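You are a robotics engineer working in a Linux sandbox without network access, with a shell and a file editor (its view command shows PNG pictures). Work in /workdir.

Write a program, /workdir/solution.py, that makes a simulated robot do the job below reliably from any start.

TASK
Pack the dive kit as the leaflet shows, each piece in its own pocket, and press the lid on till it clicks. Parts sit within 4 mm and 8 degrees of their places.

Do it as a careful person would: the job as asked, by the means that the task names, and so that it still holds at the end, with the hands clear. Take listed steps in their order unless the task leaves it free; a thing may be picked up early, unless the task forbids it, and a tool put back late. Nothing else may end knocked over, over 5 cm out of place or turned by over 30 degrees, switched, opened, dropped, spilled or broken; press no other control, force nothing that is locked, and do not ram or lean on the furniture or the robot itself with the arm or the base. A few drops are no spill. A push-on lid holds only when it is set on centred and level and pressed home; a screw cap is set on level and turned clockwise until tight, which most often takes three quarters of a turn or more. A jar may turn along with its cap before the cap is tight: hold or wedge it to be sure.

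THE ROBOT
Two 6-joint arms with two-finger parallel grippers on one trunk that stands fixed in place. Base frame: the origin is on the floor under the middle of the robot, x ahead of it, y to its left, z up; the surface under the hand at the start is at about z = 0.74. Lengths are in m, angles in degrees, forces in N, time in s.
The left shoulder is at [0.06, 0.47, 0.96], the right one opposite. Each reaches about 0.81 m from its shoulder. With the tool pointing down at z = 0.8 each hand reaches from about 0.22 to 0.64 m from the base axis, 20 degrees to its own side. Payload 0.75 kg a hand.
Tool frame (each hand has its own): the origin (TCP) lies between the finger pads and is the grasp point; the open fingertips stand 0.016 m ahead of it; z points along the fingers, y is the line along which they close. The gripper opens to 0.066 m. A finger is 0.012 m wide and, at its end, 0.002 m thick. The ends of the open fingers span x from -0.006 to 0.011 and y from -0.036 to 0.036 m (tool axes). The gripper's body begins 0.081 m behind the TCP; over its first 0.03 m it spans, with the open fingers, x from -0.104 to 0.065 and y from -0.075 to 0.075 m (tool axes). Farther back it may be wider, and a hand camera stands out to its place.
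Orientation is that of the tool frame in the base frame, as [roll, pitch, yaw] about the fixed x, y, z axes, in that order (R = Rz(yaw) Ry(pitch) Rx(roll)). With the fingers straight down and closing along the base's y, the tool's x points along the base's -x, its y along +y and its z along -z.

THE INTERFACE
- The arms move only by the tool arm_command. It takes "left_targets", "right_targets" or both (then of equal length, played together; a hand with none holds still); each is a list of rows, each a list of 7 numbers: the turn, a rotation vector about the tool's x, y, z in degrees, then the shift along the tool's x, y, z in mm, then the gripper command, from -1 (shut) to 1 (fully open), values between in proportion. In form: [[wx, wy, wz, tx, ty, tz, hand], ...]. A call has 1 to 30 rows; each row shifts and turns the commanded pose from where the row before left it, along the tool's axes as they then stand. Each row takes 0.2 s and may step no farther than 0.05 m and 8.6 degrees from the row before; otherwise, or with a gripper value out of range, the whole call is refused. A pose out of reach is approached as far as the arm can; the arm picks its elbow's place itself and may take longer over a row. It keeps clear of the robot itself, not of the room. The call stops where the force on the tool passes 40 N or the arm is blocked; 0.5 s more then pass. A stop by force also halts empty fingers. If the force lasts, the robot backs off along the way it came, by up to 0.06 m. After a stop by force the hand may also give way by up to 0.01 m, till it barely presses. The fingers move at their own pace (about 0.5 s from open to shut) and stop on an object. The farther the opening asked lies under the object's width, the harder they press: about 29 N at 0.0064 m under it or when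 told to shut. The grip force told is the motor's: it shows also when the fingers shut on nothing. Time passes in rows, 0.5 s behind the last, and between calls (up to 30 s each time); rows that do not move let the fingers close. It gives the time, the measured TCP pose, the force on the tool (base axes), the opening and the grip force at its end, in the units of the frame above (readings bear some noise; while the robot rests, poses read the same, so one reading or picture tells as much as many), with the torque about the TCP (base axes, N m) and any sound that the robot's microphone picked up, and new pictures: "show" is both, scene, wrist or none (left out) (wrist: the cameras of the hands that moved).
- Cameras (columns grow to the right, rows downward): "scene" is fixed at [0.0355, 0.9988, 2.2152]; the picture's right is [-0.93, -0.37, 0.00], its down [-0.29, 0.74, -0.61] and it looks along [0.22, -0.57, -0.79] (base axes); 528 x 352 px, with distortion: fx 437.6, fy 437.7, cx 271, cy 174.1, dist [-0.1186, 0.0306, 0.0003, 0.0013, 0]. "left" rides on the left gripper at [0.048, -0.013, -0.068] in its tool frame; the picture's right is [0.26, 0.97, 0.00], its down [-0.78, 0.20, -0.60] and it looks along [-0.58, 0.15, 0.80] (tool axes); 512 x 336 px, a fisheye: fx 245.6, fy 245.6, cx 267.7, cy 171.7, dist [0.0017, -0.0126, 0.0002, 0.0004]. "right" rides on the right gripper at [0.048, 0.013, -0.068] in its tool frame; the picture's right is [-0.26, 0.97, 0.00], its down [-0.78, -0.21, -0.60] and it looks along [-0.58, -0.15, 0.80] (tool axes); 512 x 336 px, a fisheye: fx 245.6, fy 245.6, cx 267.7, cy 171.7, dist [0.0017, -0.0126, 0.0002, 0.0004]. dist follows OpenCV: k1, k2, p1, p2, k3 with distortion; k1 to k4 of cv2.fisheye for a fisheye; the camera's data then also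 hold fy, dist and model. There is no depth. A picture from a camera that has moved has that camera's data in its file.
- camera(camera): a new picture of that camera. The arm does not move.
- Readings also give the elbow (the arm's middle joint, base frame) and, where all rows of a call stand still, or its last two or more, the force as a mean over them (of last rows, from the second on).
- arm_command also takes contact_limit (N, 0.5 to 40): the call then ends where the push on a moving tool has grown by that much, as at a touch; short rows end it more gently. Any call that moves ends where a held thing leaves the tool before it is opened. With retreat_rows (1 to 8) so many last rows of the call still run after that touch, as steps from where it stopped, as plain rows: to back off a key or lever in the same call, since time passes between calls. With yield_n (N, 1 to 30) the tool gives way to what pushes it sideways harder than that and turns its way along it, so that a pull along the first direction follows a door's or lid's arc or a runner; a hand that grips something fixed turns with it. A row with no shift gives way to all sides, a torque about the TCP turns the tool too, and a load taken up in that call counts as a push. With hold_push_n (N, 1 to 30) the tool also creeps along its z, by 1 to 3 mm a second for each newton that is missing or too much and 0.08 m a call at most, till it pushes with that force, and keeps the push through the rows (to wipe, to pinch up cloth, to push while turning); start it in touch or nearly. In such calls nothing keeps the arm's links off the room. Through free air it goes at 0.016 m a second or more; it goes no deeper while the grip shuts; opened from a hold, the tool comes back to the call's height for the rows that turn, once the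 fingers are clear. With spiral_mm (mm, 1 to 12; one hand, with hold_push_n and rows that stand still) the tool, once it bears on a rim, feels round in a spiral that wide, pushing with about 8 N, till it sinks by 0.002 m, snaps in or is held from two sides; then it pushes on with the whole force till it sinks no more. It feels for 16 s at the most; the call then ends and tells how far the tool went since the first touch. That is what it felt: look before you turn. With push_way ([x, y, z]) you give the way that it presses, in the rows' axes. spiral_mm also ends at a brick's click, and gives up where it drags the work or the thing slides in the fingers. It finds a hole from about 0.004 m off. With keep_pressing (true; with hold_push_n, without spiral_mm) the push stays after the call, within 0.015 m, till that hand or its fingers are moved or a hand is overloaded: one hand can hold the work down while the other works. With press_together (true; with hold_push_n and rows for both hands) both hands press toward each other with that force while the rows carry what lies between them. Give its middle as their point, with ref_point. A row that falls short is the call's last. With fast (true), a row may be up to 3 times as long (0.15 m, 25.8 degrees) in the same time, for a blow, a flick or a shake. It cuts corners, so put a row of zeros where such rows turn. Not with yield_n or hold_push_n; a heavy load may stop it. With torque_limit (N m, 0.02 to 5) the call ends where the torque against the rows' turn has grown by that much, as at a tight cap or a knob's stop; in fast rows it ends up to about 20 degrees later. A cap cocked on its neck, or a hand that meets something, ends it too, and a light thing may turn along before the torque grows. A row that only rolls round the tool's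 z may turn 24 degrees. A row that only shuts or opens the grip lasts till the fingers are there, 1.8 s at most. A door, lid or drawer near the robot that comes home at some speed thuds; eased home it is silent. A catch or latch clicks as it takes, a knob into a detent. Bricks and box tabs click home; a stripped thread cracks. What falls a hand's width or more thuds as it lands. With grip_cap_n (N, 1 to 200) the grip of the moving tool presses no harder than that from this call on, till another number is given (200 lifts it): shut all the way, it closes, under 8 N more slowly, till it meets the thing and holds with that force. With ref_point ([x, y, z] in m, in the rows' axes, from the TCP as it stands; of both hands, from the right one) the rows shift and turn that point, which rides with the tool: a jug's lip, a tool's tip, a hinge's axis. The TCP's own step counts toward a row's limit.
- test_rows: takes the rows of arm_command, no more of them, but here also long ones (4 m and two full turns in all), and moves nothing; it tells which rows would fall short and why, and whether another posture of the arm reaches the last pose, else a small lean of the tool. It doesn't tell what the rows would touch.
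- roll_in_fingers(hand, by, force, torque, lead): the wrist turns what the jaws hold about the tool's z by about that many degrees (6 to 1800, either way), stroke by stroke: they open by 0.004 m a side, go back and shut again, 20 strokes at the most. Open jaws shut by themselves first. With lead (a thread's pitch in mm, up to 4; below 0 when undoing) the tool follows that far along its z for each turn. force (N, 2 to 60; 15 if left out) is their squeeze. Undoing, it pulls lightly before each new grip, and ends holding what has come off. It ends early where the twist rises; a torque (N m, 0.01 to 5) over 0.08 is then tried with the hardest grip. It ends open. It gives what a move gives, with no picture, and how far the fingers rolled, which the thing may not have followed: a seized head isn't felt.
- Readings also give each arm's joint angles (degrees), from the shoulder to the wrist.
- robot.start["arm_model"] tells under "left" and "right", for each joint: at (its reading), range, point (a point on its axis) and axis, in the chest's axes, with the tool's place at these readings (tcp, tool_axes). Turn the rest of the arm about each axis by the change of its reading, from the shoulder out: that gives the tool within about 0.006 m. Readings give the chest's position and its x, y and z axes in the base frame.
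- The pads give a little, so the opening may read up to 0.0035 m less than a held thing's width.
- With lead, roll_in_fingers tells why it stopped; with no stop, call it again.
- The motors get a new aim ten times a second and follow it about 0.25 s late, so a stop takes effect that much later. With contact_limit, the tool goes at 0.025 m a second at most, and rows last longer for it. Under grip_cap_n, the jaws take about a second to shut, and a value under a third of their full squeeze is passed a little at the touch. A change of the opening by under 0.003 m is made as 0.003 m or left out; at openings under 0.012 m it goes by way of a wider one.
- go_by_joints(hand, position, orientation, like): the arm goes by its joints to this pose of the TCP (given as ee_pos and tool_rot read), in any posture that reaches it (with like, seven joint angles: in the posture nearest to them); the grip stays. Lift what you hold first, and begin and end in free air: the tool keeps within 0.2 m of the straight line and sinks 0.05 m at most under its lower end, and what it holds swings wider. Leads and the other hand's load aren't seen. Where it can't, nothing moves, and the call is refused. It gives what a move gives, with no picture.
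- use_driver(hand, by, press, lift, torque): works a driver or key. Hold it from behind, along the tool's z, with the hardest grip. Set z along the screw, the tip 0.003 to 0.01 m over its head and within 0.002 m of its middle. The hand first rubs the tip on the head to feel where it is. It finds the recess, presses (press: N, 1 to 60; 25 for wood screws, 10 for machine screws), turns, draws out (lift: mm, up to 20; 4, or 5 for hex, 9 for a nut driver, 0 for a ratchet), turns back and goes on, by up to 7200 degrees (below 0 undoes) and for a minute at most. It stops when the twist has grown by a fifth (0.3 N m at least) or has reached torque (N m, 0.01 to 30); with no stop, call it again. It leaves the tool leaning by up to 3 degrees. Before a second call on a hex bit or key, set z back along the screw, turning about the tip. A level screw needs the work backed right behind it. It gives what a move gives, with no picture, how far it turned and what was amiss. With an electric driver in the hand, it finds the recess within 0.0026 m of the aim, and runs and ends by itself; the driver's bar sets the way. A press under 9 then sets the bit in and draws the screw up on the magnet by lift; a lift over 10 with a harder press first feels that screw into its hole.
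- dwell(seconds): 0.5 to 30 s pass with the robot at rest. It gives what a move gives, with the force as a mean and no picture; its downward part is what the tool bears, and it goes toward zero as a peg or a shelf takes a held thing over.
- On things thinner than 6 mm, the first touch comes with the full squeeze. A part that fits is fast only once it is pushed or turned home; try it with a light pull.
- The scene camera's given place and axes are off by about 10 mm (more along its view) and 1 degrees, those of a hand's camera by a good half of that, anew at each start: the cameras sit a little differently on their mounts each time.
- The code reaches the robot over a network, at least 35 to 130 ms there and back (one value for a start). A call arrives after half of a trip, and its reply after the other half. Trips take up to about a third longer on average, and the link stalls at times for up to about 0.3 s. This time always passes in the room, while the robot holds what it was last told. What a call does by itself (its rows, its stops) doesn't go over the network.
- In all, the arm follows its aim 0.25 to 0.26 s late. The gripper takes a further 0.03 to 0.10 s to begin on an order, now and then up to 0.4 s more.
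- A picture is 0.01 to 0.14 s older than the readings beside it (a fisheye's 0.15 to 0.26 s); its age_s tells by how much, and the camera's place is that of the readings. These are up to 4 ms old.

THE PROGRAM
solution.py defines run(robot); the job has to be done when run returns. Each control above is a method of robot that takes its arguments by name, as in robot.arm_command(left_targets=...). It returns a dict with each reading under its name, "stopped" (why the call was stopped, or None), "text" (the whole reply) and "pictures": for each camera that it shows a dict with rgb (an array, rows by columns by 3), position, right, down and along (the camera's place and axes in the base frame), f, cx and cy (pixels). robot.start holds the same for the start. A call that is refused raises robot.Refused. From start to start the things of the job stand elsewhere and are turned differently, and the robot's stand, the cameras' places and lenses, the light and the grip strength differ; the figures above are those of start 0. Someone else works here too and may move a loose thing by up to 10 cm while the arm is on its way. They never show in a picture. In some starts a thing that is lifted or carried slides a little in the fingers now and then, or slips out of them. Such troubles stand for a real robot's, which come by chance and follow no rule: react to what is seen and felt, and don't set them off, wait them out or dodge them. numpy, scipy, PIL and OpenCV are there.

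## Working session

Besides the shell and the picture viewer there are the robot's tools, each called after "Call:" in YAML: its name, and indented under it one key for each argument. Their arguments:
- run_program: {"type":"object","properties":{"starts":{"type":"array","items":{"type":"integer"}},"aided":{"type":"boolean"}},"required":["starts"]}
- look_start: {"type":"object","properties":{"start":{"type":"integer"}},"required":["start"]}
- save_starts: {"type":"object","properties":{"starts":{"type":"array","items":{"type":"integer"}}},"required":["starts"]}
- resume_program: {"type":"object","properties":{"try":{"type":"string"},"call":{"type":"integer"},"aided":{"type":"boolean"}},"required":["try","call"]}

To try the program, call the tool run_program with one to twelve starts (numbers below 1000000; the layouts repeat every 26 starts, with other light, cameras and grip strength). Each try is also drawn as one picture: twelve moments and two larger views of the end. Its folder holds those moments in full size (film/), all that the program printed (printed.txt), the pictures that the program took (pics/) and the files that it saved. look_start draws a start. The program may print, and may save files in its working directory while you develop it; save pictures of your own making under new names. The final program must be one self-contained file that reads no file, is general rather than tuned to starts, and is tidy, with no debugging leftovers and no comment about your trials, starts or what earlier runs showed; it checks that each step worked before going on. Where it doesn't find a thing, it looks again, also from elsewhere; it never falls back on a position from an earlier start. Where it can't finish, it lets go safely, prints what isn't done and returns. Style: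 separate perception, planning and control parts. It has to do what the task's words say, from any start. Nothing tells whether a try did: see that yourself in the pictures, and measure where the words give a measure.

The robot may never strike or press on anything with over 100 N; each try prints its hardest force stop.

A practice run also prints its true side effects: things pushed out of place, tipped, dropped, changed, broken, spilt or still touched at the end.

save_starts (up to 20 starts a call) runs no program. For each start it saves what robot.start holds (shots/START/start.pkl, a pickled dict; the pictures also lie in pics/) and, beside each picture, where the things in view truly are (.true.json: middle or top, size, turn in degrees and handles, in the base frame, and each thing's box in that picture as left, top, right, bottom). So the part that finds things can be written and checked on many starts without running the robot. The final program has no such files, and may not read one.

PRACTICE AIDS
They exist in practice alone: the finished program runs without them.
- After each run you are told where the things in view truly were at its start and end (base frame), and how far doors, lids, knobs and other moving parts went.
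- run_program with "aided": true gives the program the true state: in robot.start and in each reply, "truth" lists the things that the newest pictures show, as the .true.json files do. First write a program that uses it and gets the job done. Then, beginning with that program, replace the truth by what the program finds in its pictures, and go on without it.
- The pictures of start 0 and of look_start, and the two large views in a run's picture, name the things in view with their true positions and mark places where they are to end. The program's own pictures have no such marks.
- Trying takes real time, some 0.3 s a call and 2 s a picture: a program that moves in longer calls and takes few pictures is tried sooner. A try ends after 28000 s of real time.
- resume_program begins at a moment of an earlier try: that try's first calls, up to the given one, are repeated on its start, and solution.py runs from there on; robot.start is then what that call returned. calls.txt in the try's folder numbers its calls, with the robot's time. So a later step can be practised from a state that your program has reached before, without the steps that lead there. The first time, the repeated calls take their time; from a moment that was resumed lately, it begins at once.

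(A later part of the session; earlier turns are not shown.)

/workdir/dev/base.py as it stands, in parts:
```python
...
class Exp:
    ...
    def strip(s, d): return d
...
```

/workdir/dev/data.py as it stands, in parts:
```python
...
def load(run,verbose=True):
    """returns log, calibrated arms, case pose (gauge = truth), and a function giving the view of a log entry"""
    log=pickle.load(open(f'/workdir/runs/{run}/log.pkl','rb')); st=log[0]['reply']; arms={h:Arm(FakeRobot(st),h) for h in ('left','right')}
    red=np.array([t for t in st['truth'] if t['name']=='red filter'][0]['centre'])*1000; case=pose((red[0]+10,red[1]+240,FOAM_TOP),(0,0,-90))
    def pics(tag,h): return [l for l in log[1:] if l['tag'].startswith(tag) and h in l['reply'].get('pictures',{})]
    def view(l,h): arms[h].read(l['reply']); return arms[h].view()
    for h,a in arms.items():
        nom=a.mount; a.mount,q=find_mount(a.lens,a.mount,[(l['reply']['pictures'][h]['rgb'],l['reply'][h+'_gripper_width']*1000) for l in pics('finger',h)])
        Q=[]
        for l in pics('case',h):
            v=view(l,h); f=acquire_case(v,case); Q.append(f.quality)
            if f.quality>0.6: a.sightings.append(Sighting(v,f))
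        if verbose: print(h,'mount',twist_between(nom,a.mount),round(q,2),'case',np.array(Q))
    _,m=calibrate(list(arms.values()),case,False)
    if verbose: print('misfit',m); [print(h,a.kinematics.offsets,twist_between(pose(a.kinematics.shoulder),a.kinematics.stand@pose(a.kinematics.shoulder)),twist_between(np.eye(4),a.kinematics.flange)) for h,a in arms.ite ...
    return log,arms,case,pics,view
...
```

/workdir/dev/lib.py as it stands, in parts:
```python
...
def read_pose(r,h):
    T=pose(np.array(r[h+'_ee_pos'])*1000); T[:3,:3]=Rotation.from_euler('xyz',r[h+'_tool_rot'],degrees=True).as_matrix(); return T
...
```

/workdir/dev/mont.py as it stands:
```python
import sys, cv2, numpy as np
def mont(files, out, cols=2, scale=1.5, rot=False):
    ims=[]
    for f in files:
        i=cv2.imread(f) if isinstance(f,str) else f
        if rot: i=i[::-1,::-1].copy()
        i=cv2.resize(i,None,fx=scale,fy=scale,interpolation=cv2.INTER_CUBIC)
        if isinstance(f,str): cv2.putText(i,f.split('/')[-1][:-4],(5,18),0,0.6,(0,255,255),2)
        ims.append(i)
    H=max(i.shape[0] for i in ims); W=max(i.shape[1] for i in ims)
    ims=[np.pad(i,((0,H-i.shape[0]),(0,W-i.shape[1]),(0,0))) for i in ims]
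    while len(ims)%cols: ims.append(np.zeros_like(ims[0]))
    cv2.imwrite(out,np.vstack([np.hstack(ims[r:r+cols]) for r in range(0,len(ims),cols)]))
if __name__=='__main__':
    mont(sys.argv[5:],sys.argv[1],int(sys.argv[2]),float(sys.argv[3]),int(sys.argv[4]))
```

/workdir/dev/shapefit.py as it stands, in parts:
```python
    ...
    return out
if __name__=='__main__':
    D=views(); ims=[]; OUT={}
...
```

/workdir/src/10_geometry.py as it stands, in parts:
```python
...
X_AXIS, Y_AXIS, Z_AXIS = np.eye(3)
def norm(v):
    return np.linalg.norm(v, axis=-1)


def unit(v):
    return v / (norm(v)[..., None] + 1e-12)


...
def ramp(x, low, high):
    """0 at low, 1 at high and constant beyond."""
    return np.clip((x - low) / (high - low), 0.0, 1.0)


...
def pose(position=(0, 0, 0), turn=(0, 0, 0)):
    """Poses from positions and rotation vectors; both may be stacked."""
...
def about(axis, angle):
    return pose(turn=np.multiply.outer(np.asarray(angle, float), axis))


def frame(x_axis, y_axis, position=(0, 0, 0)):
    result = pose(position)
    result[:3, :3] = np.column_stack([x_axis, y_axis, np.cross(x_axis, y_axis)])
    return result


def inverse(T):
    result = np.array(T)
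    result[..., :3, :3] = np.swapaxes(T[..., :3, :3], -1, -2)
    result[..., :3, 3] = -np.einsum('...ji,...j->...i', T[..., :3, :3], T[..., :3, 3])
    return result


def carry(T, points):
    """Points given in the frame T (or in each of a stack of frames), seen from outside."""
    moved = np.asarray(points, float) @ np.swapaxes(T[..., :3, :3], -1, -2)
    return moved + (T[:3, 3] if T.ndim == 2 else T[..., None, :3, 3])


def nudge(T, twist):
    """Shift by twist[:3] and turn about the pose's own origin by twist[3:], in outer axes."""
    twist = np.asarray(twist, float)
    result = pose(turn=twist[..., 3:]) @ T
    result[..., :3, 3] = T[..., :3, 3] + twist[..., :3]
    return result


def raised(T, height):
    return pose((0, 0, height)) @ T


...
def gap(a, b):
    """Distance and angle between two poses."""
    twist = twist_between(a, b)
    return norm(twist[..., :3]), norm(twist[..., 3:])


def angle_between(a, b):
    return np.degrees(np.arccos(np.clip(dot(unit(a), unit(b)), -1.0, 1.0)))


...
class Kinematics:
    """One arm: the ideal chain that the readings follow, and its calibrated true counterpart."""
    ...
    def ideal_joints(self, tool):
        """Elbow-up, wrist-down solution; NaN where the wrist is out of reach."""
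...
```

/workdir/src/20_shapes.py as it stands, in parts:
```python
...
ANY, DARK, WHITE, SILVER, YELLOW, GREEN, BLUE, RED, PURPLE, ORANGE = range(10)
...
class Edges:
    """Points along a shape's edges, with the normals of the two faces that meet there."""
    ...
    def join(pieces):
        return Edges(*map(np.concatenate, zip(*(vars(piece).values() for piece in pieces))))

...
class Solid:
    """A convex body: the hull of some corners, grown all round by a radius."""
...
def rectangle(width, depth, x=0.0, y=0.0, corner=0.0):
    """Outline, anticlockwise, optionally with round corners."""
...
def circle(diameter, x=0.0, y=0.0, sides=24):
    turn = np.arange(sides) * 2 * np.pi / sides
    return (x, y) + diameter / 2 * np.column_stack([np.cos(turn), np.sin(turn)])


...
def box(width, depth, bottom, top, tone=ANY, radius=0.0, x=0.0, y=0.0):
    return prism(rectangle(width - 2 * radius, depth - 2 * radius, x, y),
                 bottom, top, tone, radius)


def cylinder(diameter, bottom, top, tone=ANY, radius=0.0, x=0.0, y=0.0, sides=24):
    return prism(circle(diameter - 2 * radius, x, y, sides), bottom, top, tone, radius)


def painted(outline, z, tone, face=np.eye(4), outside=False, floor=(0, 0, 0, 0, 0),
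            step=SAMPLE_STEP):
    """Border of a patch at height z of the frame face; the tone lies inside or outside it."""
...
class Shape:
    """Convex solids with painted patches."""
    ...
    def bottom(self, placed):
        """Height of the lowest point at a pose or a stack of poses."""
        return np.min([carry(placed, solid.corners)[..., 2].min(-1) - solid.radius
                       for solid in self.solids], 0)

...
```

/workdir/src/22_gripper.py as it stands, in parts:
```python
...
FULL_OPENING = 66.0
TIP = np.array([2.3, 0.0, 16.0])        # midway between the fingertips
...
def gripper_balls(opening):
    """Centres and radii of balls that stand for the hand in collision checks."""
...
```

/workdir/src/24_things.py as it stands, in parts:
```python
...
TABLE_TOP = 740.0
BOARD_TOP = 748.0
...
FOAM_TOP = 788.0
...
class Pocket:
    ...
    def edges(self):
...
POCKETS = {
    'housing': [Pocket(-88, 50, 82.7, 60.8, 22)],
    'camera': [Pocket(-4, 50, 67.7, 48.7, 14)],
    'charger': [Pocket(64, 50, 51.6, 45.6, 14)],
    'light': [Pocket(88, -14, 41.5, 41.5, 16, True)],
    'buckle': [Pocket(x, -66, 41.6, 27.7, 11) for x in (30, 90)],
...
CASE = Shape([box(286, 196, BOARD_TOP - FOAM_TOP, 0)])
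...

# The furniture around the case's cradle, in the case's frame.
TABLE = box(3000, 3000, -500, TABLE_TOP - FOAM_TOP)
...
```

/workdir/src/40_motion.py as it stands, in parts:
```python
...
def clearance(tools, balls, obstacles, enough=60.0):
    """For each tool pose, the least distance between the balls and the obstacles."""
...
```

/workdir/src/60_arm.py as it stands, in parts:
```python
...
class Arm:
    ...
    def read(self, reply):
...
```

View /workdir/view/a.png

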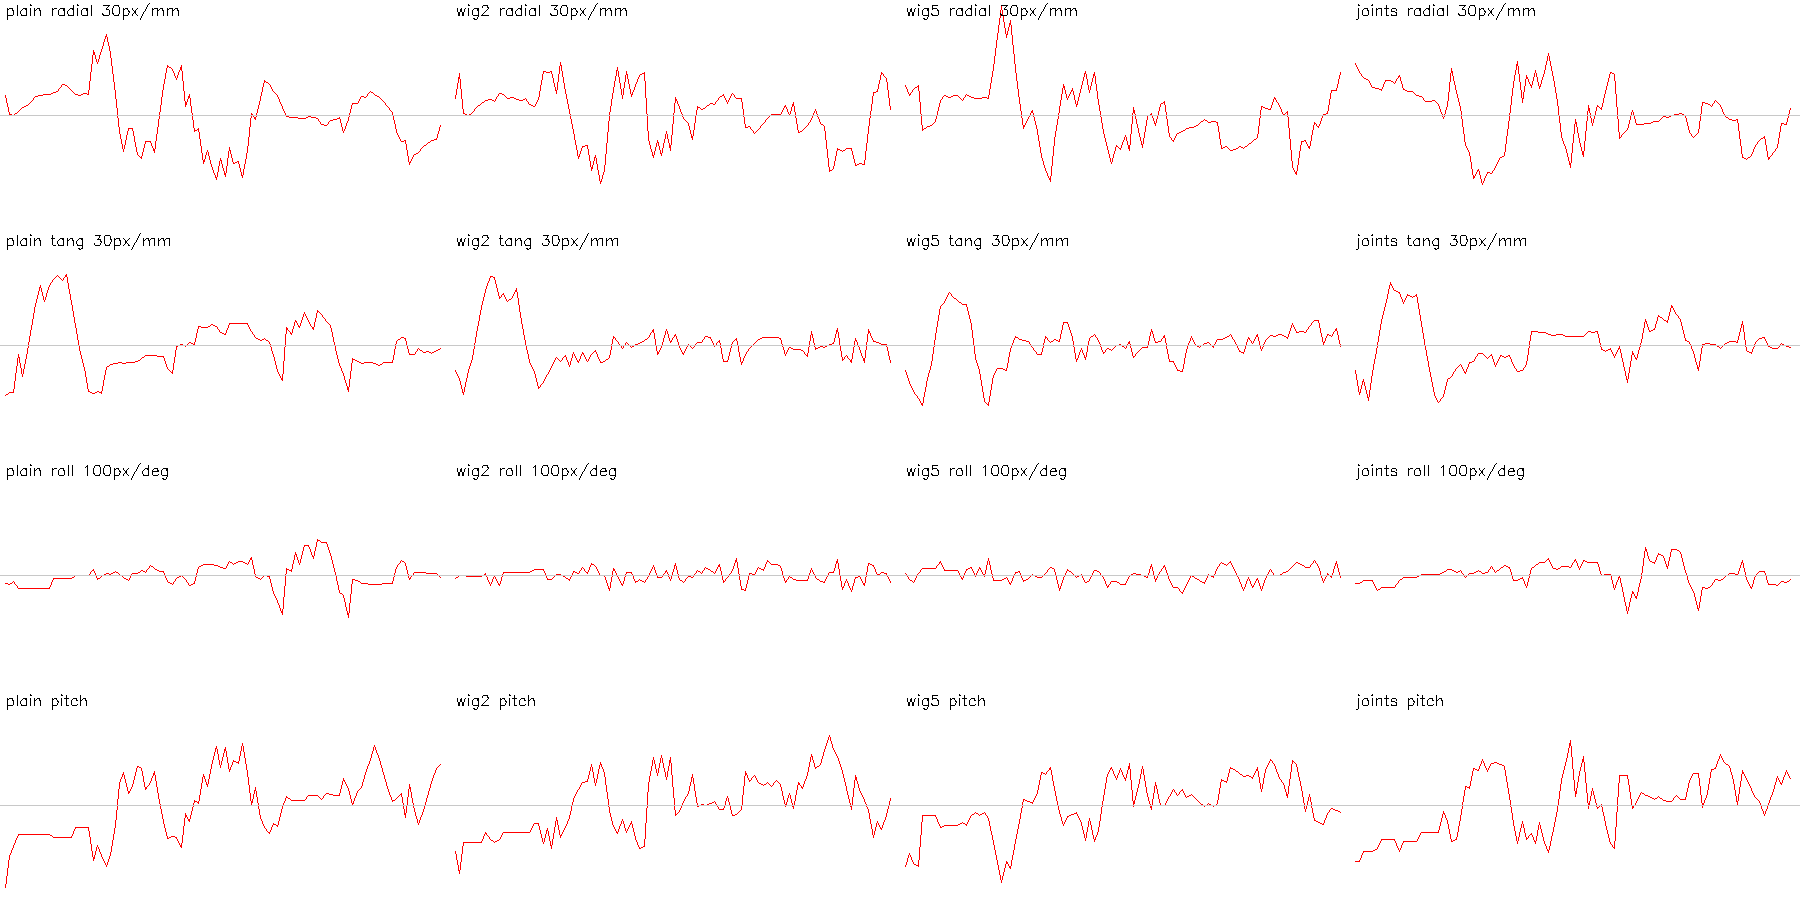

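```bash
cd /workdir && python - <<'EOF'
p='src/24_things.py'; s=open(p).read()
s=s[:s.index("# The furniture around the case's cradle")]
s+='''# The fixture that the case sits in and the furniture around it, in the case's frame.
TABLE = box(3000, 3000, -500, TABLE_TOP - FOAM_TOP)
BOARD = box(880, 330, TABLE_TOP - FOAM_TOP, BOARD_TOP - FOAM_TOP, x=50, y=-18)
CRADLE = box(304, 214, BOARD_TOP - FOAM_TOP, -24)
RACK = box(210, 70, BOARD_TOP - FOAM_TOP, -24, x=293, y=-10)
SCREW_BLOCK = box(80, 34, BOARD_TOP - FOAM_TOP, -18, x=435, y=-74)
SIDE_WALL = box(400, 3000, -500, 1000, x=870)
LEAFLET = Solid([(x, y + lean, z) for x, y in ((-160, 275), (285, 208), (285, 500), (-160, 500))
                 for z, lean in ((-50, 0), (230, 60))])
FURNITURE = (TABLE, BOARD, CRADLE, CASE, RACK, SCREW_BLOCK, SIDE_WALL, LEAFLET)


@dataclass(frozen=True)
class Grip:
    """A block of a part whose two faces across an axis the fingers may take."""
    low: tuple
    high: tuple
    axis: int
    cost: float = 0.0


UPRIGHT, UPSIDE_DOWN = np.eye(4), about(X_AXIS, 180)
ON_SIDE = [about(X_AXIS, 90), about(X_AXIS, -90)]
ON_END = [about(Y_AXIS, 90), about(Y_AXIS, -90)]
ROUND = 24


@dataclass(eq=False)
class Kind:
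    """A kind of part. Its frame lies in its middle, with z up as it sits in its pocket."""
    name: str
    tone: int
    shape: Shape
    grips: list
    folds: int              # it looks the same after this fraction of a turn about its z
    rests: list             # ways to lie on a flat top, the usual ones first
    usual_rests: int = 1
    turn: float = 0.0       # about z, from the case's frame to the packed part's

    @property
    def twins(self):
        return about(Z_AXIS, np.arange(self.folds) * 360 / self.folds)


def housing():
    latch = painted(rectangle(21.8, 21.4, 0, -5.4), 40.2, DARK, frame(-Y_AXIS, Z_AXIS))
    ring = painted(circle(23.4, 15.2), 19.7, DARK, outside=True)
    shape = Shape([box(80.4, 58.3, -20, 11, SILVER, 5.7), box(33.5, 33.5, 6, 19.7, DARK, 4.2, 15.2)],
                  [ring, latch])
    grips = [Grip((-37, -29, -17), (37, 29, 9), 1), Grip((-37, -26, -20), (-6, 26, 11), 2, 2)]
    return Kind('housing', SILVER, shape, grips, 1, [UPRIGHT, *ON_END, *ON_SIDE, UPSIDE_DOWN])


def action_camera():
    rings = [painted(circle(23.4, 15, -4.1), 15.8, DARK, outside=True),
             painted(circle(18.4, 15, -4.1), 15.8, DARK)]
    shape = Shape([box(65.7, 45.7, -15.5, 9.6, DARK, 3.5), box(26.7, 26.7, 7, 15.8, DARK, 2.2, 15, -4.1)],
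                  rings)
    grips = [Grip((-31, -23, -14), (31, 23, 8), 1), Grip((-31, -21, -15.5), (-3, 21, 9.5), 2, 2)]
    return Kind('camera', DARK, shape, grips, 1, [UPRIGHT, *ON_END, *ON_SIDE, UPSIDE_DOWN])


def charger():
    slots = [painted(rectangle(33.6, 11.6, 0, y), 14, DARK) for y in (9, -9)]
    grips = [Grip((-23, -22, -12), (23, 22, 12), 1), Grip((-25, -20, -12), (25, 20, 12), 0)]
    return Kind('charger', WHITE, Shape([box(50, 44, -14, 14, WHITE, 4.1)], slots), grips, 2,
                [UPRIGHT, ON_SIDE[0], ON_END[0], UPSIDE_DOWN])


def dive_light():
    shape = Shape([cylinder(39.6, -15, 14.3, GREEN, 1.5, sides=32)],
                  [painted(circle(32.4, sides=32), 15, GREEN, outside=True)])
    return Kind('light', GREEN, shape, [Grip((-4, -20, -14), (4, 20, 13.5), 1)], ROUND,
                [UPRIGHT, ON_SIDE[0], UPSIDE_DOWN])


def buckle():
    prongs = [box(15.2, 2.9, -1.5, 12.6, BLUE, 0.8, 0, y) for y in (-6.35, 0, 6.35)]
    grips = [Grip((-7.5, -7.8, -1), (7.5, 7.8, 12.6), 1), Grip((-7.6, -7.8, -1), (7.6, 7.8, 12.6), 0, 0.5),
             Grip((-19, -13, -13), (19, 13, -0.5), 1), Grip((-20, -12, -13), (20, 12, -0.5), 0)]
    return Kind('buckle', BLUE, Shape([box(39.6, 25.6, -13, -0.4, BLUE, 1.9), *prongs]), grips, 2,
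                [UPRIGHT, ON_SIDE[0], ON_END[0], UPSIDE_DOWN])


def dive_float():
    bands = Edges.join([painted(rectangle(4.5, 14, x), 14, DARK, about(X_AXIS, roll))
                        for x in (-30, 30) for roll in range(0, 360, 90)])
    shape = Shape([box(109.5, 27.5, -14, 14, YELLOW, 6.6)], [bands[np.abs(bands.tangent[:, 0]) < 0.5]])
    return Kind('float', YELLOW, shape, [Grip((-50, -14, -11), (50, 14, 11), 1)], 2, [UPRIGHT])


def colour_filter(name, tone):
    grips = [Grip((-25, -5, -21), (25, 5, 21), 1), Grip((-26, -5, -21), (26, 5, 21), 0, 1)]
    return Kind(name, tone, Shape([box(51.5, 9.7, -22, 22, tone, 2.1)]), grips, 2,
                [UPRIGHT, ON_SIDE[0], ON_END[0]], turn=90)


def knob_screw():
    shape = Shape([cylinder(25.2, 9.8, 22.5, DARK, 2.3), cylinder(9.5, -6, 10.3, DARK, 0.3, sides=16),
                   cylinder(4.5, -22, -5.5, ANY, 0.3, sides=12)], step=2)
    return Kind('screw', DARK, shape, [Grip((-5, -12.5, 9.8), (5, 12.5, 22.5), 1)], ROUND,
                [ON_SIDE[0], UPSIDE_DOWN], usual_rests=2)


def battery():
    labels = [painted(rectangle(26.6, 19.4, 0, -3.9), 5.45, DARK, frame(way * X_AXIS, Z_AXIS))
              for way in (1, -1)]
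    grips = [Grip((-15.5, -5.5, -16.5), (15.5, 5.5, 16.5), 1),
             Grip((-16, -5.5, -16.5), (16, 5.5, 16.5), 0, 1)]
    return Kind('battery', WHITE, Shape([box(31.8, 10.9, -17, 16.9, WHITE, 1.2)], labels), grips, 2,
                [UPRIGHT, ON_SIDE[0], ON_END[0], UPSIDE_DOWN], usual_rests=3, turn=90)


def clear_lid():
    handle = [box(95.3, 15.6, 20, 31, DARK, 2.3)] + [box(11.6, 15.6, 3, 22, DARK, 2.3, x) for x in (-42, 42)]
    shape = Shape(handle + [box(290, 200, -31, 3)])
    return Kind('lid', DARK, shape, [Grip((-34, -7.8, 20), (34, 7.8, 31), 1)], 2, [UPRIGHT])


# The kit in the leaflet's order.
KIT = [housing(), action_camera(), charger(), dive_light(), buckle(), dive_float(),
       colour_filter('red filter', RED), colour_filter('purple filter', PURPLE),
       colour_filter('orange filter', ORANGE), knob_screw(), battery()]
LID = clear_lid()


def seat_in(pocket, kind):
    """The pose of a packed part in the case's frame."""
    return pose((pocket.x, pocket.y, -pocket.depth - kind.shape.low[2]), (0, 0, kind.turn))


@dataclass(eq=False)
class Part:
    kind: Kind
    pose: np.ndarray
    packed: bool = False
'''
open(p,'w').write(s)
EOF
cat > src/44_grasping.py <<'EOF'


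# ======================================================================
# Planning: grasps, and regrasps by way of the work board
# ======================================================================

LIFT = 35.0             # a hand comes and goes straight from this far above its grasp
FINGER_ROOM = 8.0       # the fingers open by this much more than the part's width


@dataclass
class Grasps:
    """Poses of the tool in a part's frame, with the widths held and how poor the holds are."""
    tool: np.ndarray
    width: np.ndarray
    cost: np.ndarray

    def __getitem__(self, chosen):
        return Grasps(*(values[chosen] for values in vars(self).values()))

    def __len__(self):
        return len(self.cost)


def opening_for(width):
    return min(width + FINGER_ROOM, FULL_OPENING)


def hand_clearance(tools, widths, obstacles, enough=12.0):
    """clearance for hands that are open for grasps of various widths."""
    result = np.empty(len(tools))
    for width in np.unique(widths):
        chosen = np.flatnonzero(widths == width)
        for some in np.array_split(chosen, len(chosen) // 500 + 1):
            result[some] = clearance(tools[some], gripper_balls(opening_for(width)), obstacles, enough)
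    return result


def tip_places(low, high):
    """Where along one side of a grip the fingertips may go."""
    middle, half = (low + high) / 2, (high - low) / 2
    places = [half - inset for inset in (4.5, 7, 10, 14) if inset < half - 1 and half < 25]
    places = places or [offset for offset in (10, 20) if offset < half - 7]
    return middle + np.array([0.0, *places, *np.negative(places)])


def grasps_at(grip):
    low, high = np.array(grip.low, float), np.array(grip.high, float)
    across = np.eye(3)[grip.axis]
    tips = np.array(list(itertools.product(*(
        [(low[axis] + high[axis]) / 2] if axis == grip.axis else tip_places(low[axis], high[axis])
        for axis in range(3)))))
    flat = across == 0
    inset = np.minimum(tips - low, high - tips)[:, flat].min(1)
    lever = norm((tips * flat)[:, :2])
    tools, costs = [], []
    for angle in range(0, 360, 5):
        facing = about(across, angle) @ frame(np.roll(across, 1), across)
        way = facing[:3, 2][flat]
        depth = ((np.where(way > 0, low[flat], high[flat]) - tips[:, flat]) / -(way + 1e-9)).__abs__().min(1)
        chosen = depth < 20
        for roll in (0, 180):
            tools.append(pose(tips[chosen]) @ facing @ about(Z_AXIS, roll) @ pose(-TIP))
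            costs.append((2 * ramp(depth, 14, 3) ** 2 + ramp(inset, 8, 3) + 0.06 * lever)[chosen])
    costs = np.concatenate(costs) + grip.cost
    return Grasps(np.concatenate(tools), np.full(len(costs), (high - low)[grip.axis]), costs)


def grasps_of(kind):
    """All grasps in which nothing of the hand but the fingers' ends meets the part."""
    grasps = Grasps(*map(np.concatenate, zip(*(vars(grasps_at(grip)).values() for grip in kind.grips))))
    return grasps[hand_clearance(grasps.tool, grasps.width, [(kind.shape, np.eye(4))]) > 1.5]


def posture_cost(kinematics, tools):
    """How awkward it is for an arm to work at the tool poses; infinite where it cannot."""
    joints = kinematics.joints(tools)
    margin = kinematics.margin(joints)
    good = (margin > 1.0) & (np.abs(joints[:, 3]) < 110) & (tools[:, 2, 2] < -0.4)
    good[good] = kinematics.margin(kinematics.joints(raised(tools[good], LIFT))) > 0
    cost = (2 * ramp(margin, 10, 0) ** 2 + ramp(joints[:, 2], 50, 20) + ramp(joints[:, 4], 30, 10)
            + ramp(np.abs(joints[:, 3]), 50, 110) + (1 + tools[:, 2, 2]))
    return np.where(good, cost, np.inf)


def crowding_cost(room):
    return np.where(room > 1.0, 2.5 * ramp(room, 5, 1) ** 2 + 0.5 * ramp(room, 12, 4), np.inf)


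def outline_balls(shape):
    """Balls that stand for a part in collision checks."""
    points = np.vstack([solid.edges(14).point for solid in shape.solids]
                       + [solid.corners for solid in shape.solids])
    radii = np.concatenate([solid.edges(14).radius for solid in shape.solids]
                           + [np.full(len(solid.corners), solid.radius) for solid in shape.solids])
    return points, radii


class Transfer:
    """Plans how a part gets to its goal: directly, or by being put down and taken anew.

    The goal is a stack of acceptable poses of the part, each with a cost.
    """

    REGRASP = 7.0
    LEANS = np.array([0, 6, -6, 12, -12, 20, -20])
    SPOTS = [(x, -146) for x in (-70, -30, 0, 30, 60, 90, 130, 180, 250)] + [(200, -100), (310, -100)]
    LID_SPOTS = [(x, y) for x in (-270, -330) for y in (-90, -30)]

    def __init__(self, kind, goals, goal_costs, arms, case, obstacles):
        self.kind, self.arms, self.obstacles = kind, arms, obstacles
        self.goals, self.goal_costs = goals, goal_costs
        self.grasps = grasps_of(kind)
        self.finish = [self.at_poses(arm, goals, goal_costs, self.grasps)[0] for arm in arms]
        self.sites, self.site_rests = self.free_sites(case)
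        self.site_costs = np.where(self.site_rests < kind.usual_rests, 0.0, 3.0) + self.REGRASP
        self.to_go = self.onward(self.finish)
        self.widenings = 0

    def free_sites(self, case):
        """Poses in which the part can lie on the board clear of everything, and their rests."""
        sites, rests = [], []
        others = [(body, placed) for body, placed in self.obstacles if body not in (TABLE, BOARD)]
        for index, rest in enumerate(self.kind.rests):
            period = 360 / self.kind.folds if abs(rest[2, 2]) > 0.9 else 360
            turned = about(Z_AXIS, np.arange(0, period, 15)) @ rest
            height = BOARD_TOP - FOAM_TOP - self.kind.shape.bottom(rest)
            spots = self.LID_SPOTS if self.kind is LID else self.SPOTS
            poses = np.concatenate([case @ pose((x, y, height)) @ turned for x, y in spots])
            free = poses[clearance(poses, outline_balls(self.kind.shape), others, 12.0) > 8.0]
            sites.append(free)
            rests.append(np.full(len(free), index))
        return np.concatenate(sites), np.concatenate(rests)

    def at_poses(self, arm, poses, costs, grasps):
        """For each grasp, the least cost of having the part at one of the poses, and which one."""
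        tools = (poses[:, None] @ grasps.tool).reshape(-1, 4, 4)
        total = np.full(len(tools), np.inf)
        downward = tools[:, 2, 2] < -0.4
        total[downward] = posture_cost(arm.kinematics, tools[downward])
        total = total.reshape(len(poses), -1) + costs[:, None]
        tools = tools.reshape(len(poses), -1, 4, 4)
        return self.least_clear(total, lambda rows, columns: (tools[rows, columns], grasps.width[columns]))

    def least_clear(self, costs, hands, rounds=5):
        """Least cost and its row for each column, checking only the likely rows for collisions."""
        best, best_rows = np.full(costs.shape[1], np.inf), np.zeros(costs.shape[1], int)
        for _ in range(rounds if costs.size else 0):
            columns = np.flatnonzero(costs.min(0) < best)
            rows = costs[:, columns].argmin(0)
            total = costs[rows, columns] + crowding_cost(hand_clearance(*hands(rows, columns), self.obstacles))
            costs[rows, columns] = np.inf
            better = total < best[columns]
            best[columns[better]], best_rows[columns[better]] = total[better], rows[better]
        return best, best_rows

    def at_sites(self, arm, grasps):
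        """Posture costs and twins for all sites (rows) and grasps (columns)."""
        costs = np.full((len(self.sites), len(grasps)), np.inf, np.float32)
        twins = np.zeros(costs.shape, np.int8)
        for rest in np.unique(self.site_rests):
            rows = np.flatnonzero(self.site_rests == rest)
            for index, twin in enumerate(self.kind.twins):
                tools = self.sites[rows[0]] @ twin @ grasps.tool
                columns = np.flatnonzero((tools[:, 2, 2] < -0.4) & (np.abs(tools[:, 2, 1]) < 0.25))
                room = hand_clearance(tools[columns], grasps.width[columns],
                                      [(TABLE, pose((0, 0, FOAM_TOP + BOARD_TOP - TABLE_TOP)))])
                columns = columns[room > 1.0]
                tools = (self.sites[rows, None] @ (twin @ grasps.tool[columns])).reshape(-1, 4, 4)
                cost = posture_cost(arm.kinematics, tools) + 8 * np.abs(tools[:, 2, 1])
                block = np.ix_(rows, columns)
                cost = cost.reshape(len(rows), len(columns))
                twins[block] = np.where(cost < costs[block], index, twins[block])
                costs[block] = np.minimum(cost, costs[block])
        return costs, twins

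    def site_hands(self, grasps, twins, sites, chosen):
        poses = self.sites[sites] @ self.kind.twins[twins[sites, chosen]]
        return poses @ grasps.tool[chosen], grasps.width[chosen]

    def onward(self, holding):
        """Cost to go from lying at each site, given that from each arm's each grasp."""
        result = np.full(len(self.sites), np.inf)
        for arm, onward in zip(self.arms, holding):
            useful = np.isfinite(onward)
            grasps = self.grasps[useful]
            costs, twins = self.at_sites(arm, grasps)
            result = np.minimum(result, self.least_clear(
                (costs + grasps.cost + onward[useful]).T,
                lambda chosen, sites: self.site_hands(grasps, twins, sites, chosen))[0])
        return result + self.site_costs

    def by_sites(self, arm, grasps):
        """For each grasp, the cost to go by way of its best site, and the part's pose there."""
        costs, twins = self.at_sites(arm, grasps)
        best, sites = self.least_clear(costs + self.to_go[:, None],
                                       lambda sites, chosen: self.site_hands(grasps, twins, sites, chosen))
        return best, self.sites[sites] @ self.kind.twins[twins[sites, np.arange(len(grasps))]]

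    def widen(self):
        """Allow for one more regrasp; False once that has been done often enough."""
        self.widenings += 1
        if self.widenings > 3 or not np.isfinite(self.to_go).any():
            return False
        some = np.arange(len(self.grasps))[self.grasps.cost < np.quantile(self.grasps.cost, 0.6)]
        holding = [np.full(len(self.grasps), np.inf) for _ in self.arms]
        for arm, costs in zip(self.arms, holding):
            costs[some] = self.by_sites(arm, self.grasps[some])[0]
        self.to_go = np.minimum(self.to_go, self.onward(holding))
        return True

    def first_grasp(self, placed, shunned=()):
        """The best way to take the part where it lies, as cost, arm, tool pose and width."""
        best = (np.inf, None, None, None)
        for lean in self.LEANS:
            penalty = 0.4 * abs(lean)
            if best[0] < penalty + self.REGRASP:
                break
            leaned = Grasps(self.grasps.tool @ pose(TIP) @ about(X_AXIS, lean) @ pose(-TIP),
                            self.grasps.width, self.grasps.cost + penalty)
            poses = placed @ self.kind.twins
            for arm, finish in zip(self.arms, self.finish):
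                costs, twins = self.at_poses(arm, poses, np.zeros(len(poses)), leaned)
                tools = poses[twins] @ leaned.tool
                costs += leaned.cost + 3 * np.abs(tools[:, 2, 1])
                for tool in shunned:
                    costs += 4 * ramp(gap(tool, tools)[1], 25, 5)
                chosen = np.flatnonzero(np.isfinite(costs))
                if len(chosen):
                    costs = costs[chosen] + np.minimum(finish[chosen], self.by_sites(arm, self.grasps[chosen])[0])
                    index = chosen[costs.argmin()]
                    if costs.min() < best[0]:
                        best = (costs.min(), arm, tools[index], leaned.width[index])
        if best[1] is None and self.widen():
            return self.first_grasp(placed, shunned)
        return best

    def next_place(self, arm, tool, width):
        """Where to put the part from a grasp: cost, its pose and whether that is a goal."""
        held = Grasps(tool[None], np.array([width]), np.zeros(1))
        direct, goal = self.at_poses(arm, self.goals, self.goal_costs, held)
        indirect, site = self.by_sites(arm, held)
        if not np.isfinite([direct, indirect]).any() and self.widen():
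            return self.next_place(arm, tool, width)
        return (direct[0], self.goals[goal[0]], True) if direct <= indirect else (indirect[0], site[0], False)


def release_poses(kind, seat):
    """Poses from which a part that is let go slides into its seat, and their costs."""
    poses, costs = [], []
    depth = FOAM_TOP - kind.shape.bottom(seat)
    tilts = [(X_AXIS, 0)]
    if kind.shape.size[1] > 42:
        tilts += [(X_AXIS, tilt) for tilt in (-10, -7, -4, 4, 7, 10)]
    for drop, (axis, tilt) in itertools.product((2, 5, 8), tilts):
        if drop < depth - 5:
            low = pose((0, 0, kind.shape.low[2]))
            tilted = seat @ low @ about(axis, tilt) @ inverse(low)
            tilted = raised(tilted, kind.shape.bottom(seat) + drop - kind.shape.bottom(tilted))
            poses.append(tilted @ kind.twins)
            costs += [0.2 * (drop - 2) + 0.3 * abs(tilt)] * kind.folds
    return np.concatenate(poses), np.array(costs)
EOF
cat > dev/plansim.py <<'EOF'
import sys; sys.path.insert(0,'dev')
from data import *
KN={k.name:k for k in KIT+[LID]}
def kind_of(name): return [k for n,k in KN.items() if n in name and not (n=='light' and 'dive' not in name)][0]
def layout(s,rng):
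    T=[]; on=False
    for l in open('/workdir/alltrue.txt'):
        if l.startswith('---'): on=int(l.split()[-1])==s; continue
        if on:
            name=l[:l.index('[')].strip(); c=np.array(eval(l[l.index('['):l.index(']')+1]))*1000; yaw=float(l.split('yaw')[1].split()[0]); tilt=float(l.split('tilt')[1].split()[0]); z=eval(l.split(' z ')[1].split('size')[0])
            k=kind_of(name); P=pose(c,(0,0,yaw))
            if tilt>150: P=P@UPSIDE_DOWN
            elif tilt>60:
                P=P@about(X_AXIS,tilt) if k.name=='screw' or z[1]-z[0]<0.02 else P@about(Y_AXIS,tilt)
            elif tilt>0:
                d=[(abs(c[0]-x),v) for x,v in ((327,-X_AXIS),(658,X_AXIS))]+[(abs(c[1]+460),-Y_AXIS),(abs(c[1]-420),Y_AXIS)]
                red=None; T.append([k,P,tilt]); continue
            T.append([k,P,0])
    red=[P for k,P,_ in T if k.name=='red filter'][0][:3,3]; case=pose((red[0]+10,red[1]+240,FOAM_TOP),(0,0,-90)); parts=[]
    for k,P,t in T:
        if t:
            c=P[:3,3]-[red[0]-500,red[1]+210,0]; v=min([(abs(c[0]-327),-X_AXIS),(abs(c[0]-658),X_AXIS),(abs(c[1]+460),-Y_AXIS),(abs(c[1]-420),Y_AXIS)],key=lambda a:a[0])[1]
            P=nudge(P,np.r_[0,0,0,np.cross(Z_AXIS,v)*t])
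        parts.append(Part(k,P))
    return case,parts
class FA:
    def __init__(s,side,rng): s.side=side; s.kinematics=Kinematics(side); s.kinematics.offsets=rng.normal(0,2,6)
def describe(arm,tool):
    q=arm.kinematics.joints(tool); return '%s t%2.0f m%2.0f'%(arm.side[0],angle_between(tool[:3,2],-Z_AXIS),arm.kinematics.margin(q))
def simulate(s,only=None):
    rng=np.random.default_rng(s); case,parts=layout(s%26,rng); arms=[FA(h,rng) for h in ('left','right')]; legs=0; t00=time.time()
    for kind in KIT+[LID]:
        for pocket in POCKETS.get(kind.name,[None]):
            t0=time.time(); part=[p for p in parts if p.kind is kind and not p.packed][0]
            seat=case@seat_in(pocket,kind) if pocket else case@pose((0,0,26))
            if only and not any(o in kind.name for o in only): part.pose=seat; part.packed=True; continue
            OB=[(b,case) for b in FURNITURE]+[(p.kind.shape,p.pose) for p in parts if p is not part]
            G,GC=release_poses(kind,seat) if pocket else (seat@kind.twins,np.zeros(2))
            tr=Transfer(kind,G,GC,arms,case,OB); out=''; first=None
            for leg in range(5):
                c,arm,tool,w=tr.first_grasp(part.pose); first=c if first is None else first
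                if arm is None: out+=' NO GRASP'; break
                g=inverse(part.pose)@tool; y=g[:3,1]; ax=np.eye(3)[np.abs(y).argmax()]*np.sign(y[np.abs(y).argmax()]) if kind.folds<ROUND else unit(y*[1,1,0]); lean=angle_between(y,ax)
                if lean>1: g=nudge(g@pose(TIP),np.r_[0,0,0,unit(np.cross(y,ax))*lean])@pose(-TIP)
                c2,P,done=tr.next_place(arm,g,w); legs+=1
                out+=' | %s%s w%2.0f tip%s > %s %s'%(describe(arm,tool),' LEAN%d'%round(lean) if lean>1 else '',w,carry(g,TIP).round(0).astype(int),describe(arm,P@g),'drop %.0f tilt %.0f'%(kind.shape.bottom(P)-kind.shape.bottom(seat),angle_between(P[:3,2],Z_AXIS)) if done else str(carry(inverse(case),P[:3,3])[:2].round(0))+'z%.0f'%P[2,2])
                if not np.isfinite(c2): out+=' NO PLACE'; break
                part.pose=P
                if done: break
            print('%2d %-8s %4.1f %4.1fs'%(s,kind.name[:8],first,time.time()-t0),out,flush=True); part.pose=seat; part.packed=True
    print('   legs',legs,'time %.0f'%(time.time()-t00))
if __name__=='__main__':
    for s in eval(sys.argv[1]): simulate(s,sys.argv[2:])
EOF
python dev/plansim.py [0,9]
```

```text
 0 housing  10.9  1.9s  | r t30 m 6 w58 tip[ 0  0 -4] > r t30 m32 [ 180. -146.]z1 | l t40 m 9 w58 tip[0 0 2] > l t40 m16 drop 8 tilt 0
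 0 camera   10.1  1.7s  | r t10 m11 w46 tip[ 0  0 -3] > r t10 m36 [ 180. -146.]z1 | l t40 m 8 w46 tip[0 0 1] > l t40 m 6 drop 5 tilt 0
 0 charger   3.6  6.8s  | r t30 m 8 w44 tip[-9  0  2] > r t30 m 5 drop 5 tilt 0
 0 light     1.9  1.7s  | r t10 m20 w40 tip[0 0 3] > r t10 m15 drop 2 tilt 0
 0 buckle    1.3  5.3s  | r t15 m41 w16 tip[0 0 6] > r t15 m17 drop 2 tilt 0
 0 buckle    1.9  6.3s  | r t15 m28 w16 tip[0 0 6] > r t 0 m18 drop 2 tilt 0
 0 float     3.4  1.6s  | r t30 m21 w28 tip[-10   0   4] > r t30 m 7 drop 5 tilt 0
 0 red filt  7.8  3.3s  | r t 0 m27 w10 tip[0 0 7] > r t 0 m18 [  30. -146.]z1 | l t 0 m14 w10 tip[0 0 7] > l t 0 m20 drop 2 tilt 0
 0 purple f  7.4  3.3s  | r t 0 m30 w10 tip[0 0 7] > r t 0 m18 [  30. -146.]z1 | l t 0 m14 w10 tip[0 0 7] > l t 0 m15 drop 2 tilt 0
 0 orange f  5.8  1.9s  | r t50 m28 w52 tip[ 0  0 17] > r t50 m 4 drop 2 tilt 0
 0 screw    12.4  1.8s  | r t50 m16 w25 tip[ 0  0 14] > r t40 m28 [ 180. -146.]z0 | r t60 m16 w25 tip[ 0  0 14] > r t30 m16 drop 2 tilt 0
 0 screw     3.3  1.0s  | r t35 m29 w25 tip[ 0  0 16] > r t55 m17 drop 2 tilt 0
 0 battery   3.0  6.2s  | r t40 m32 w32 tip[0 0 9] > r t40 m 9 drop 2 tilt 0
 0 battery   2.3  6.9s  | r t30 m 5 w11 tip[0 0 6] > r t30 m 6 drop 2 tilt 0
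 0 battery   1.1  7.5s  | r t25 m13 w11 tip[0 0 6] > r t25 m12 drop 2 tilt 0
 0 lid       1.8  0.2s  | l t30 m 9 w16 tip[ 0  0 25] > l t30 m18 drop 0 tilt 0
   legs 21 time 58
 9 housing  13.0  1.3s  | r t35 m 7 w58 tip[-10   0  -1] > r t35 m24 [ 180. -146.]z1 | l t40 m 6 w58 tip[-10   0   2] > l t40 m 5 drop 8 tilt 0
 9 camera   15.4  2.1s  | r t10 m10 w46 tip[ 0  0 -3] > r t10 m29 [ 180. -146.]z1 | l t40 m 9 w46 tip[-20   0   1] > l t41 m 5 drop 8 tilt 10
 9 charger   4.6  5.0s  | r t45 m13 w50 tip[  0 -16   7] > r t45 m 6 drop 2 tilt 0
 9 light     2.0  1.4s  | r t20 m28 w40 tip[0 0 6] > r t20 m13 drop 2 tilt 0
 9 buckle    1.4  5.0s  | r t30 m11 w16 tip[0 0 6] > r t30 m13 drop 2 tilt 0
 9 buckle    1.3  4.5s  | r t10 m15 w16 tip[0 0 6] > r t10 m14 drop 2 tilt 0
 9 float     1.4  2.1s  | l t 0 m11 w28 tip[0 0 0] > l t 0 m14 drop 5 tilt 0
 9 red filt  7.9  2.8s  | r t 0 m17 w10 tip[0 0 7] > r t 0 m15 [  60. -146.]z1 | l t10 m11 w10 tip[ 0  0 11] > l t10 m19 drop 2 tilt 0
 9 purple f  7.6  2.9s  | r t 0 m20 w10 tip[0 0 7] > r t 0 m15 [  60. -146.]z1 | l t10 m11 w10 tip[ 0  0 11] > l t10 m14 drop 2 tilt 0
 9 orange f  7.6  3.1s  | r t 0 m13 w10 tip[0 0 7] > r t 0 m15 [  60. -146.]z1 | l t15 m14 w10 tip[ 0  0 11] > l t15 m13 drop 2 tilt 0
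 9 screw     5.1  0.8s  | r t38 m21 w25 tip[ 0  0 18] > r t55 m 8 drop 2 tilt 0
 9 screw     8.0  0.6s  | r t43 m 2 w25 tip[ 0  0 18] > r t55 m15 drop 2 tilt 0
 9 battery   8.1  8.6s  | r t 0 m26 w11 tip[0 0 2] > r t 0 m14 [  60. -146.]z1 | l t25 m18 w11 tip[0 0 6] > l t25 m12 drop 2 tilt 0
 9 battery   5.2  4.8s  | r t50 m21 w32 tip[ 0  0 12] > r t50 m 2 drop 2 tilt 0
 9 battery  17.5  6.7s  | r t25 m 6 w32 tip[ 0  0 -2] > r t25 m22 [ 180. -146.]z0 | r t40 m24 w32 tip[0 0 9] > r t50 m 7 drop 2 tilt 0
 9 lid       3.9  0.2s  | l t30 m 7 w16 tip[-10   0  25] > l t30 m 6 drop 0 tilt 0
   legs 23 time 52
```

```bash
cd /workdir && cat > dev/t9.py <<'EOF'
import sys; sys.path.insert(0,'dev')
from lib import *
for run in ('010_start0','010_start9'):
    log=pickle.load(open(f'runs/{run}/log.pkl','rb')); h='right'; K=Kinematics(h); T=None; out=[]
    for i,l in enumerate(log[1:]):
        if l['name']=='go_by_joints' and l['kw']['hand']==h:
            T0=pose(np.array(l['kw']['position'])*1000); T0[:3,:3]=Rotation.from_euler('xyz',l['kw']['orientation'],degrees=True).as_matrix(); T={d:T0.copy() for d in (1,2,9)}
        elif T and h+'_targets' in l['kw']:
            for d in T:
                for r in np.round(l['kw'][h+'_targets'],d): T[d]=T[d]@pose(r[3:6],r[:3])
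            q=K.ideal_joints(read_pose(l['reply'],h)); out.append([q-K.ideal_joints(T[d]) for d in T])
            t=l['reply']['text']
            if 'short' in t or 'reach' in t: print(i,l['tag'],[x for x in t.split('\n') if 'short' in x or 'reach' in x])
    out=np.array(out)
    for a in range(0,len(out),20): print(run,a,*[out[a:a+20,k].mean(0) for k in range(3)])
    del log
EOF
python dev/t9.py; head -c 900 runs/010_start0/calls.txt
```

```text
010_start0 0 [-0.07  1.26  0.4   0.12  0.08  0.01] [-0.05  1.48 -0.03  0.1   0.3  -0.14] [-0.05  1.48 -0.03  0.09  0.29 -0.17]
010_start0 20 [-0.08 -0.53  2.6   0.15 -1.13  1.66] [-0.01  0.82  0.11  0.15  0.06 -0.12] [-0.02  0.88  0.04  0.17  0.   -0.18]
010_start0 40 [-0.32 -0.01  1.45  0.85 -1.54  1.55] [-0.17  0.55  0.35  0.    0.01 -0.2 ] [-0.21  0.53  0.4   0.07 -0.13 -0.36]
010_start0 60 [-0.21  0.53  0.78  0.15 -2.15  1.07] [-0.29  0.27  0.81  0.15 -0.15 -0.28] [-0.31  0.09  1.11  0.22 -0.45 -0.48]
010_start0 80 [-0.01  1.3   0.66 -1.69 -2.23  1.9 ] [-0.16  1.08  0.9  -0.    0.05 -0.06] [-0.11  0.78  1.36  0.03 -0.32 -0.25]
010_start0 100 [-0.12  0.92  1.18 -0.29 -2.48 -0.02] [-0.29  1.58  0.76 -0.07  0.07 -0.39] [-0.27  1.42  0.99  0.11 -0.07 -0.75]
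010_start0 120 [ 0.43  0.96  1.32 -1.24 -2.08  2.98] [-0.37  1.46  0.48  0.18 -0.19 -0.49] [-0.42  1.35  0.66  0.2  -0.53 -0.67]
010_start0 140 [ 1.7   0.27  1.86 -1.63 -3.14  3.52] [-0.45  1.94 -0.77  0.17  0.04 -0.85] [-0.69  1.8  -0.51  0.37 -0.35 -1.34]
010_start9 0 [-0.08  1.44  0.33  0.32  0.11 -0.16] [ 0.01  1.39  0.41  0.05  0.05 -0.01] [-0.01  1.44  0.33  0.09  0.12 -0.04]
010_start9 20 [-0.08  0.79  0.45  0.2   0.16  0.5 ] [0.11 0.64 0.38 0.02 0.1  0.06] [ 0.1   0.76  0.19  0.07  0.27 -0.01]
010_start9 40 [-0.03  0.62  0.13 -0.06 -0.39  1.26] [ 0.01  0.64 -0.24  0.    0.26  0.01] [ 0.03  0.75 -0.45  0.1   0.48  0.1 ]
010_start9 60 [-0.14  1.98 -2.12  0.45  0.75  1.12] [-0.06  0.88 -0.15  0.02  0.23 -0.13] [-0.07  1.13 -0.71  0.18  0.56  0.05]
010_start9 80 [-0.74  4.05 -3.3   0.61  1.54  0.63] [-0.21  2.22  0.12  0.15  0.2  -0.29] [-0.3   2.55 -0.61  0.25  0.61 -0.13]
010_start9 100 [-0.28  3.34 -2.16 -0.12  1.15  1.28] [-0.12  2.02  0.14  0.05  0.28 -0.11] [-0.15  2.22 -0.31  0.04  0.55  0.17]
010_start9 120 [-0.12  2.87 -1.34  1.25  0.52  0.16] [-0.06  1.82 -0.16  0.21  0.2  -0.21] [-0.04  1.98 -0.46  0.41  0.46 -0.12]
010_start9 140 [ 0.1   2.62 -1.27  1.03  0.4   0.45] [ 0.02  1.64 -0.44  0.14  0.33 -0.22] [ 0.08  1.81 -0.73  0.29  0.59 -0.06]
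1 2.0 s go_by_joints
2 3.0 s arm_command
3 4.3 s arm_command
4 5.3 s arm_command
5 6.5 s arm_command
6 7.6 s arm_command
7 8.8 s arm_command
8 10.4 s go_by_joints
9 11.4 s arm_command
10 12.6 s arm_command
11 13.6 s arm_command
12 14.9 s arm_command
13 15.9 s arm_command
14 17.2 s arm_command
15 20.2 s arm_command
16 22.9 s arm_command
17 25.5 s arm_command
18 29.7 s arm_command
19 33.1 s arm_command
20 37.9 s arm_command
21 44.6 s arm_command
22 46.4 s arm_command
23 49.2 s arm_command
24 52.6 s arm_command
25 59.3 s arm_command
26 60.1 s arm_command
27 65.5 s arm_command
28 69.5 s arm_command
29 74.4 s arm_command
30 79.2 s arm_command
31 85.8 s arm_command
32 89.0 s arm_command
33 90.1 s arm_command
34 91.1 s arm_command
35 92.1 s arm_command
36 93.1 s arm_command
37 94.1 s arm_command
38 95.1 s arm_command
39 96.2 s arm_command
40 97.2 s arm_command
41 98.2 s arm_command
42 99.2 s ar
```

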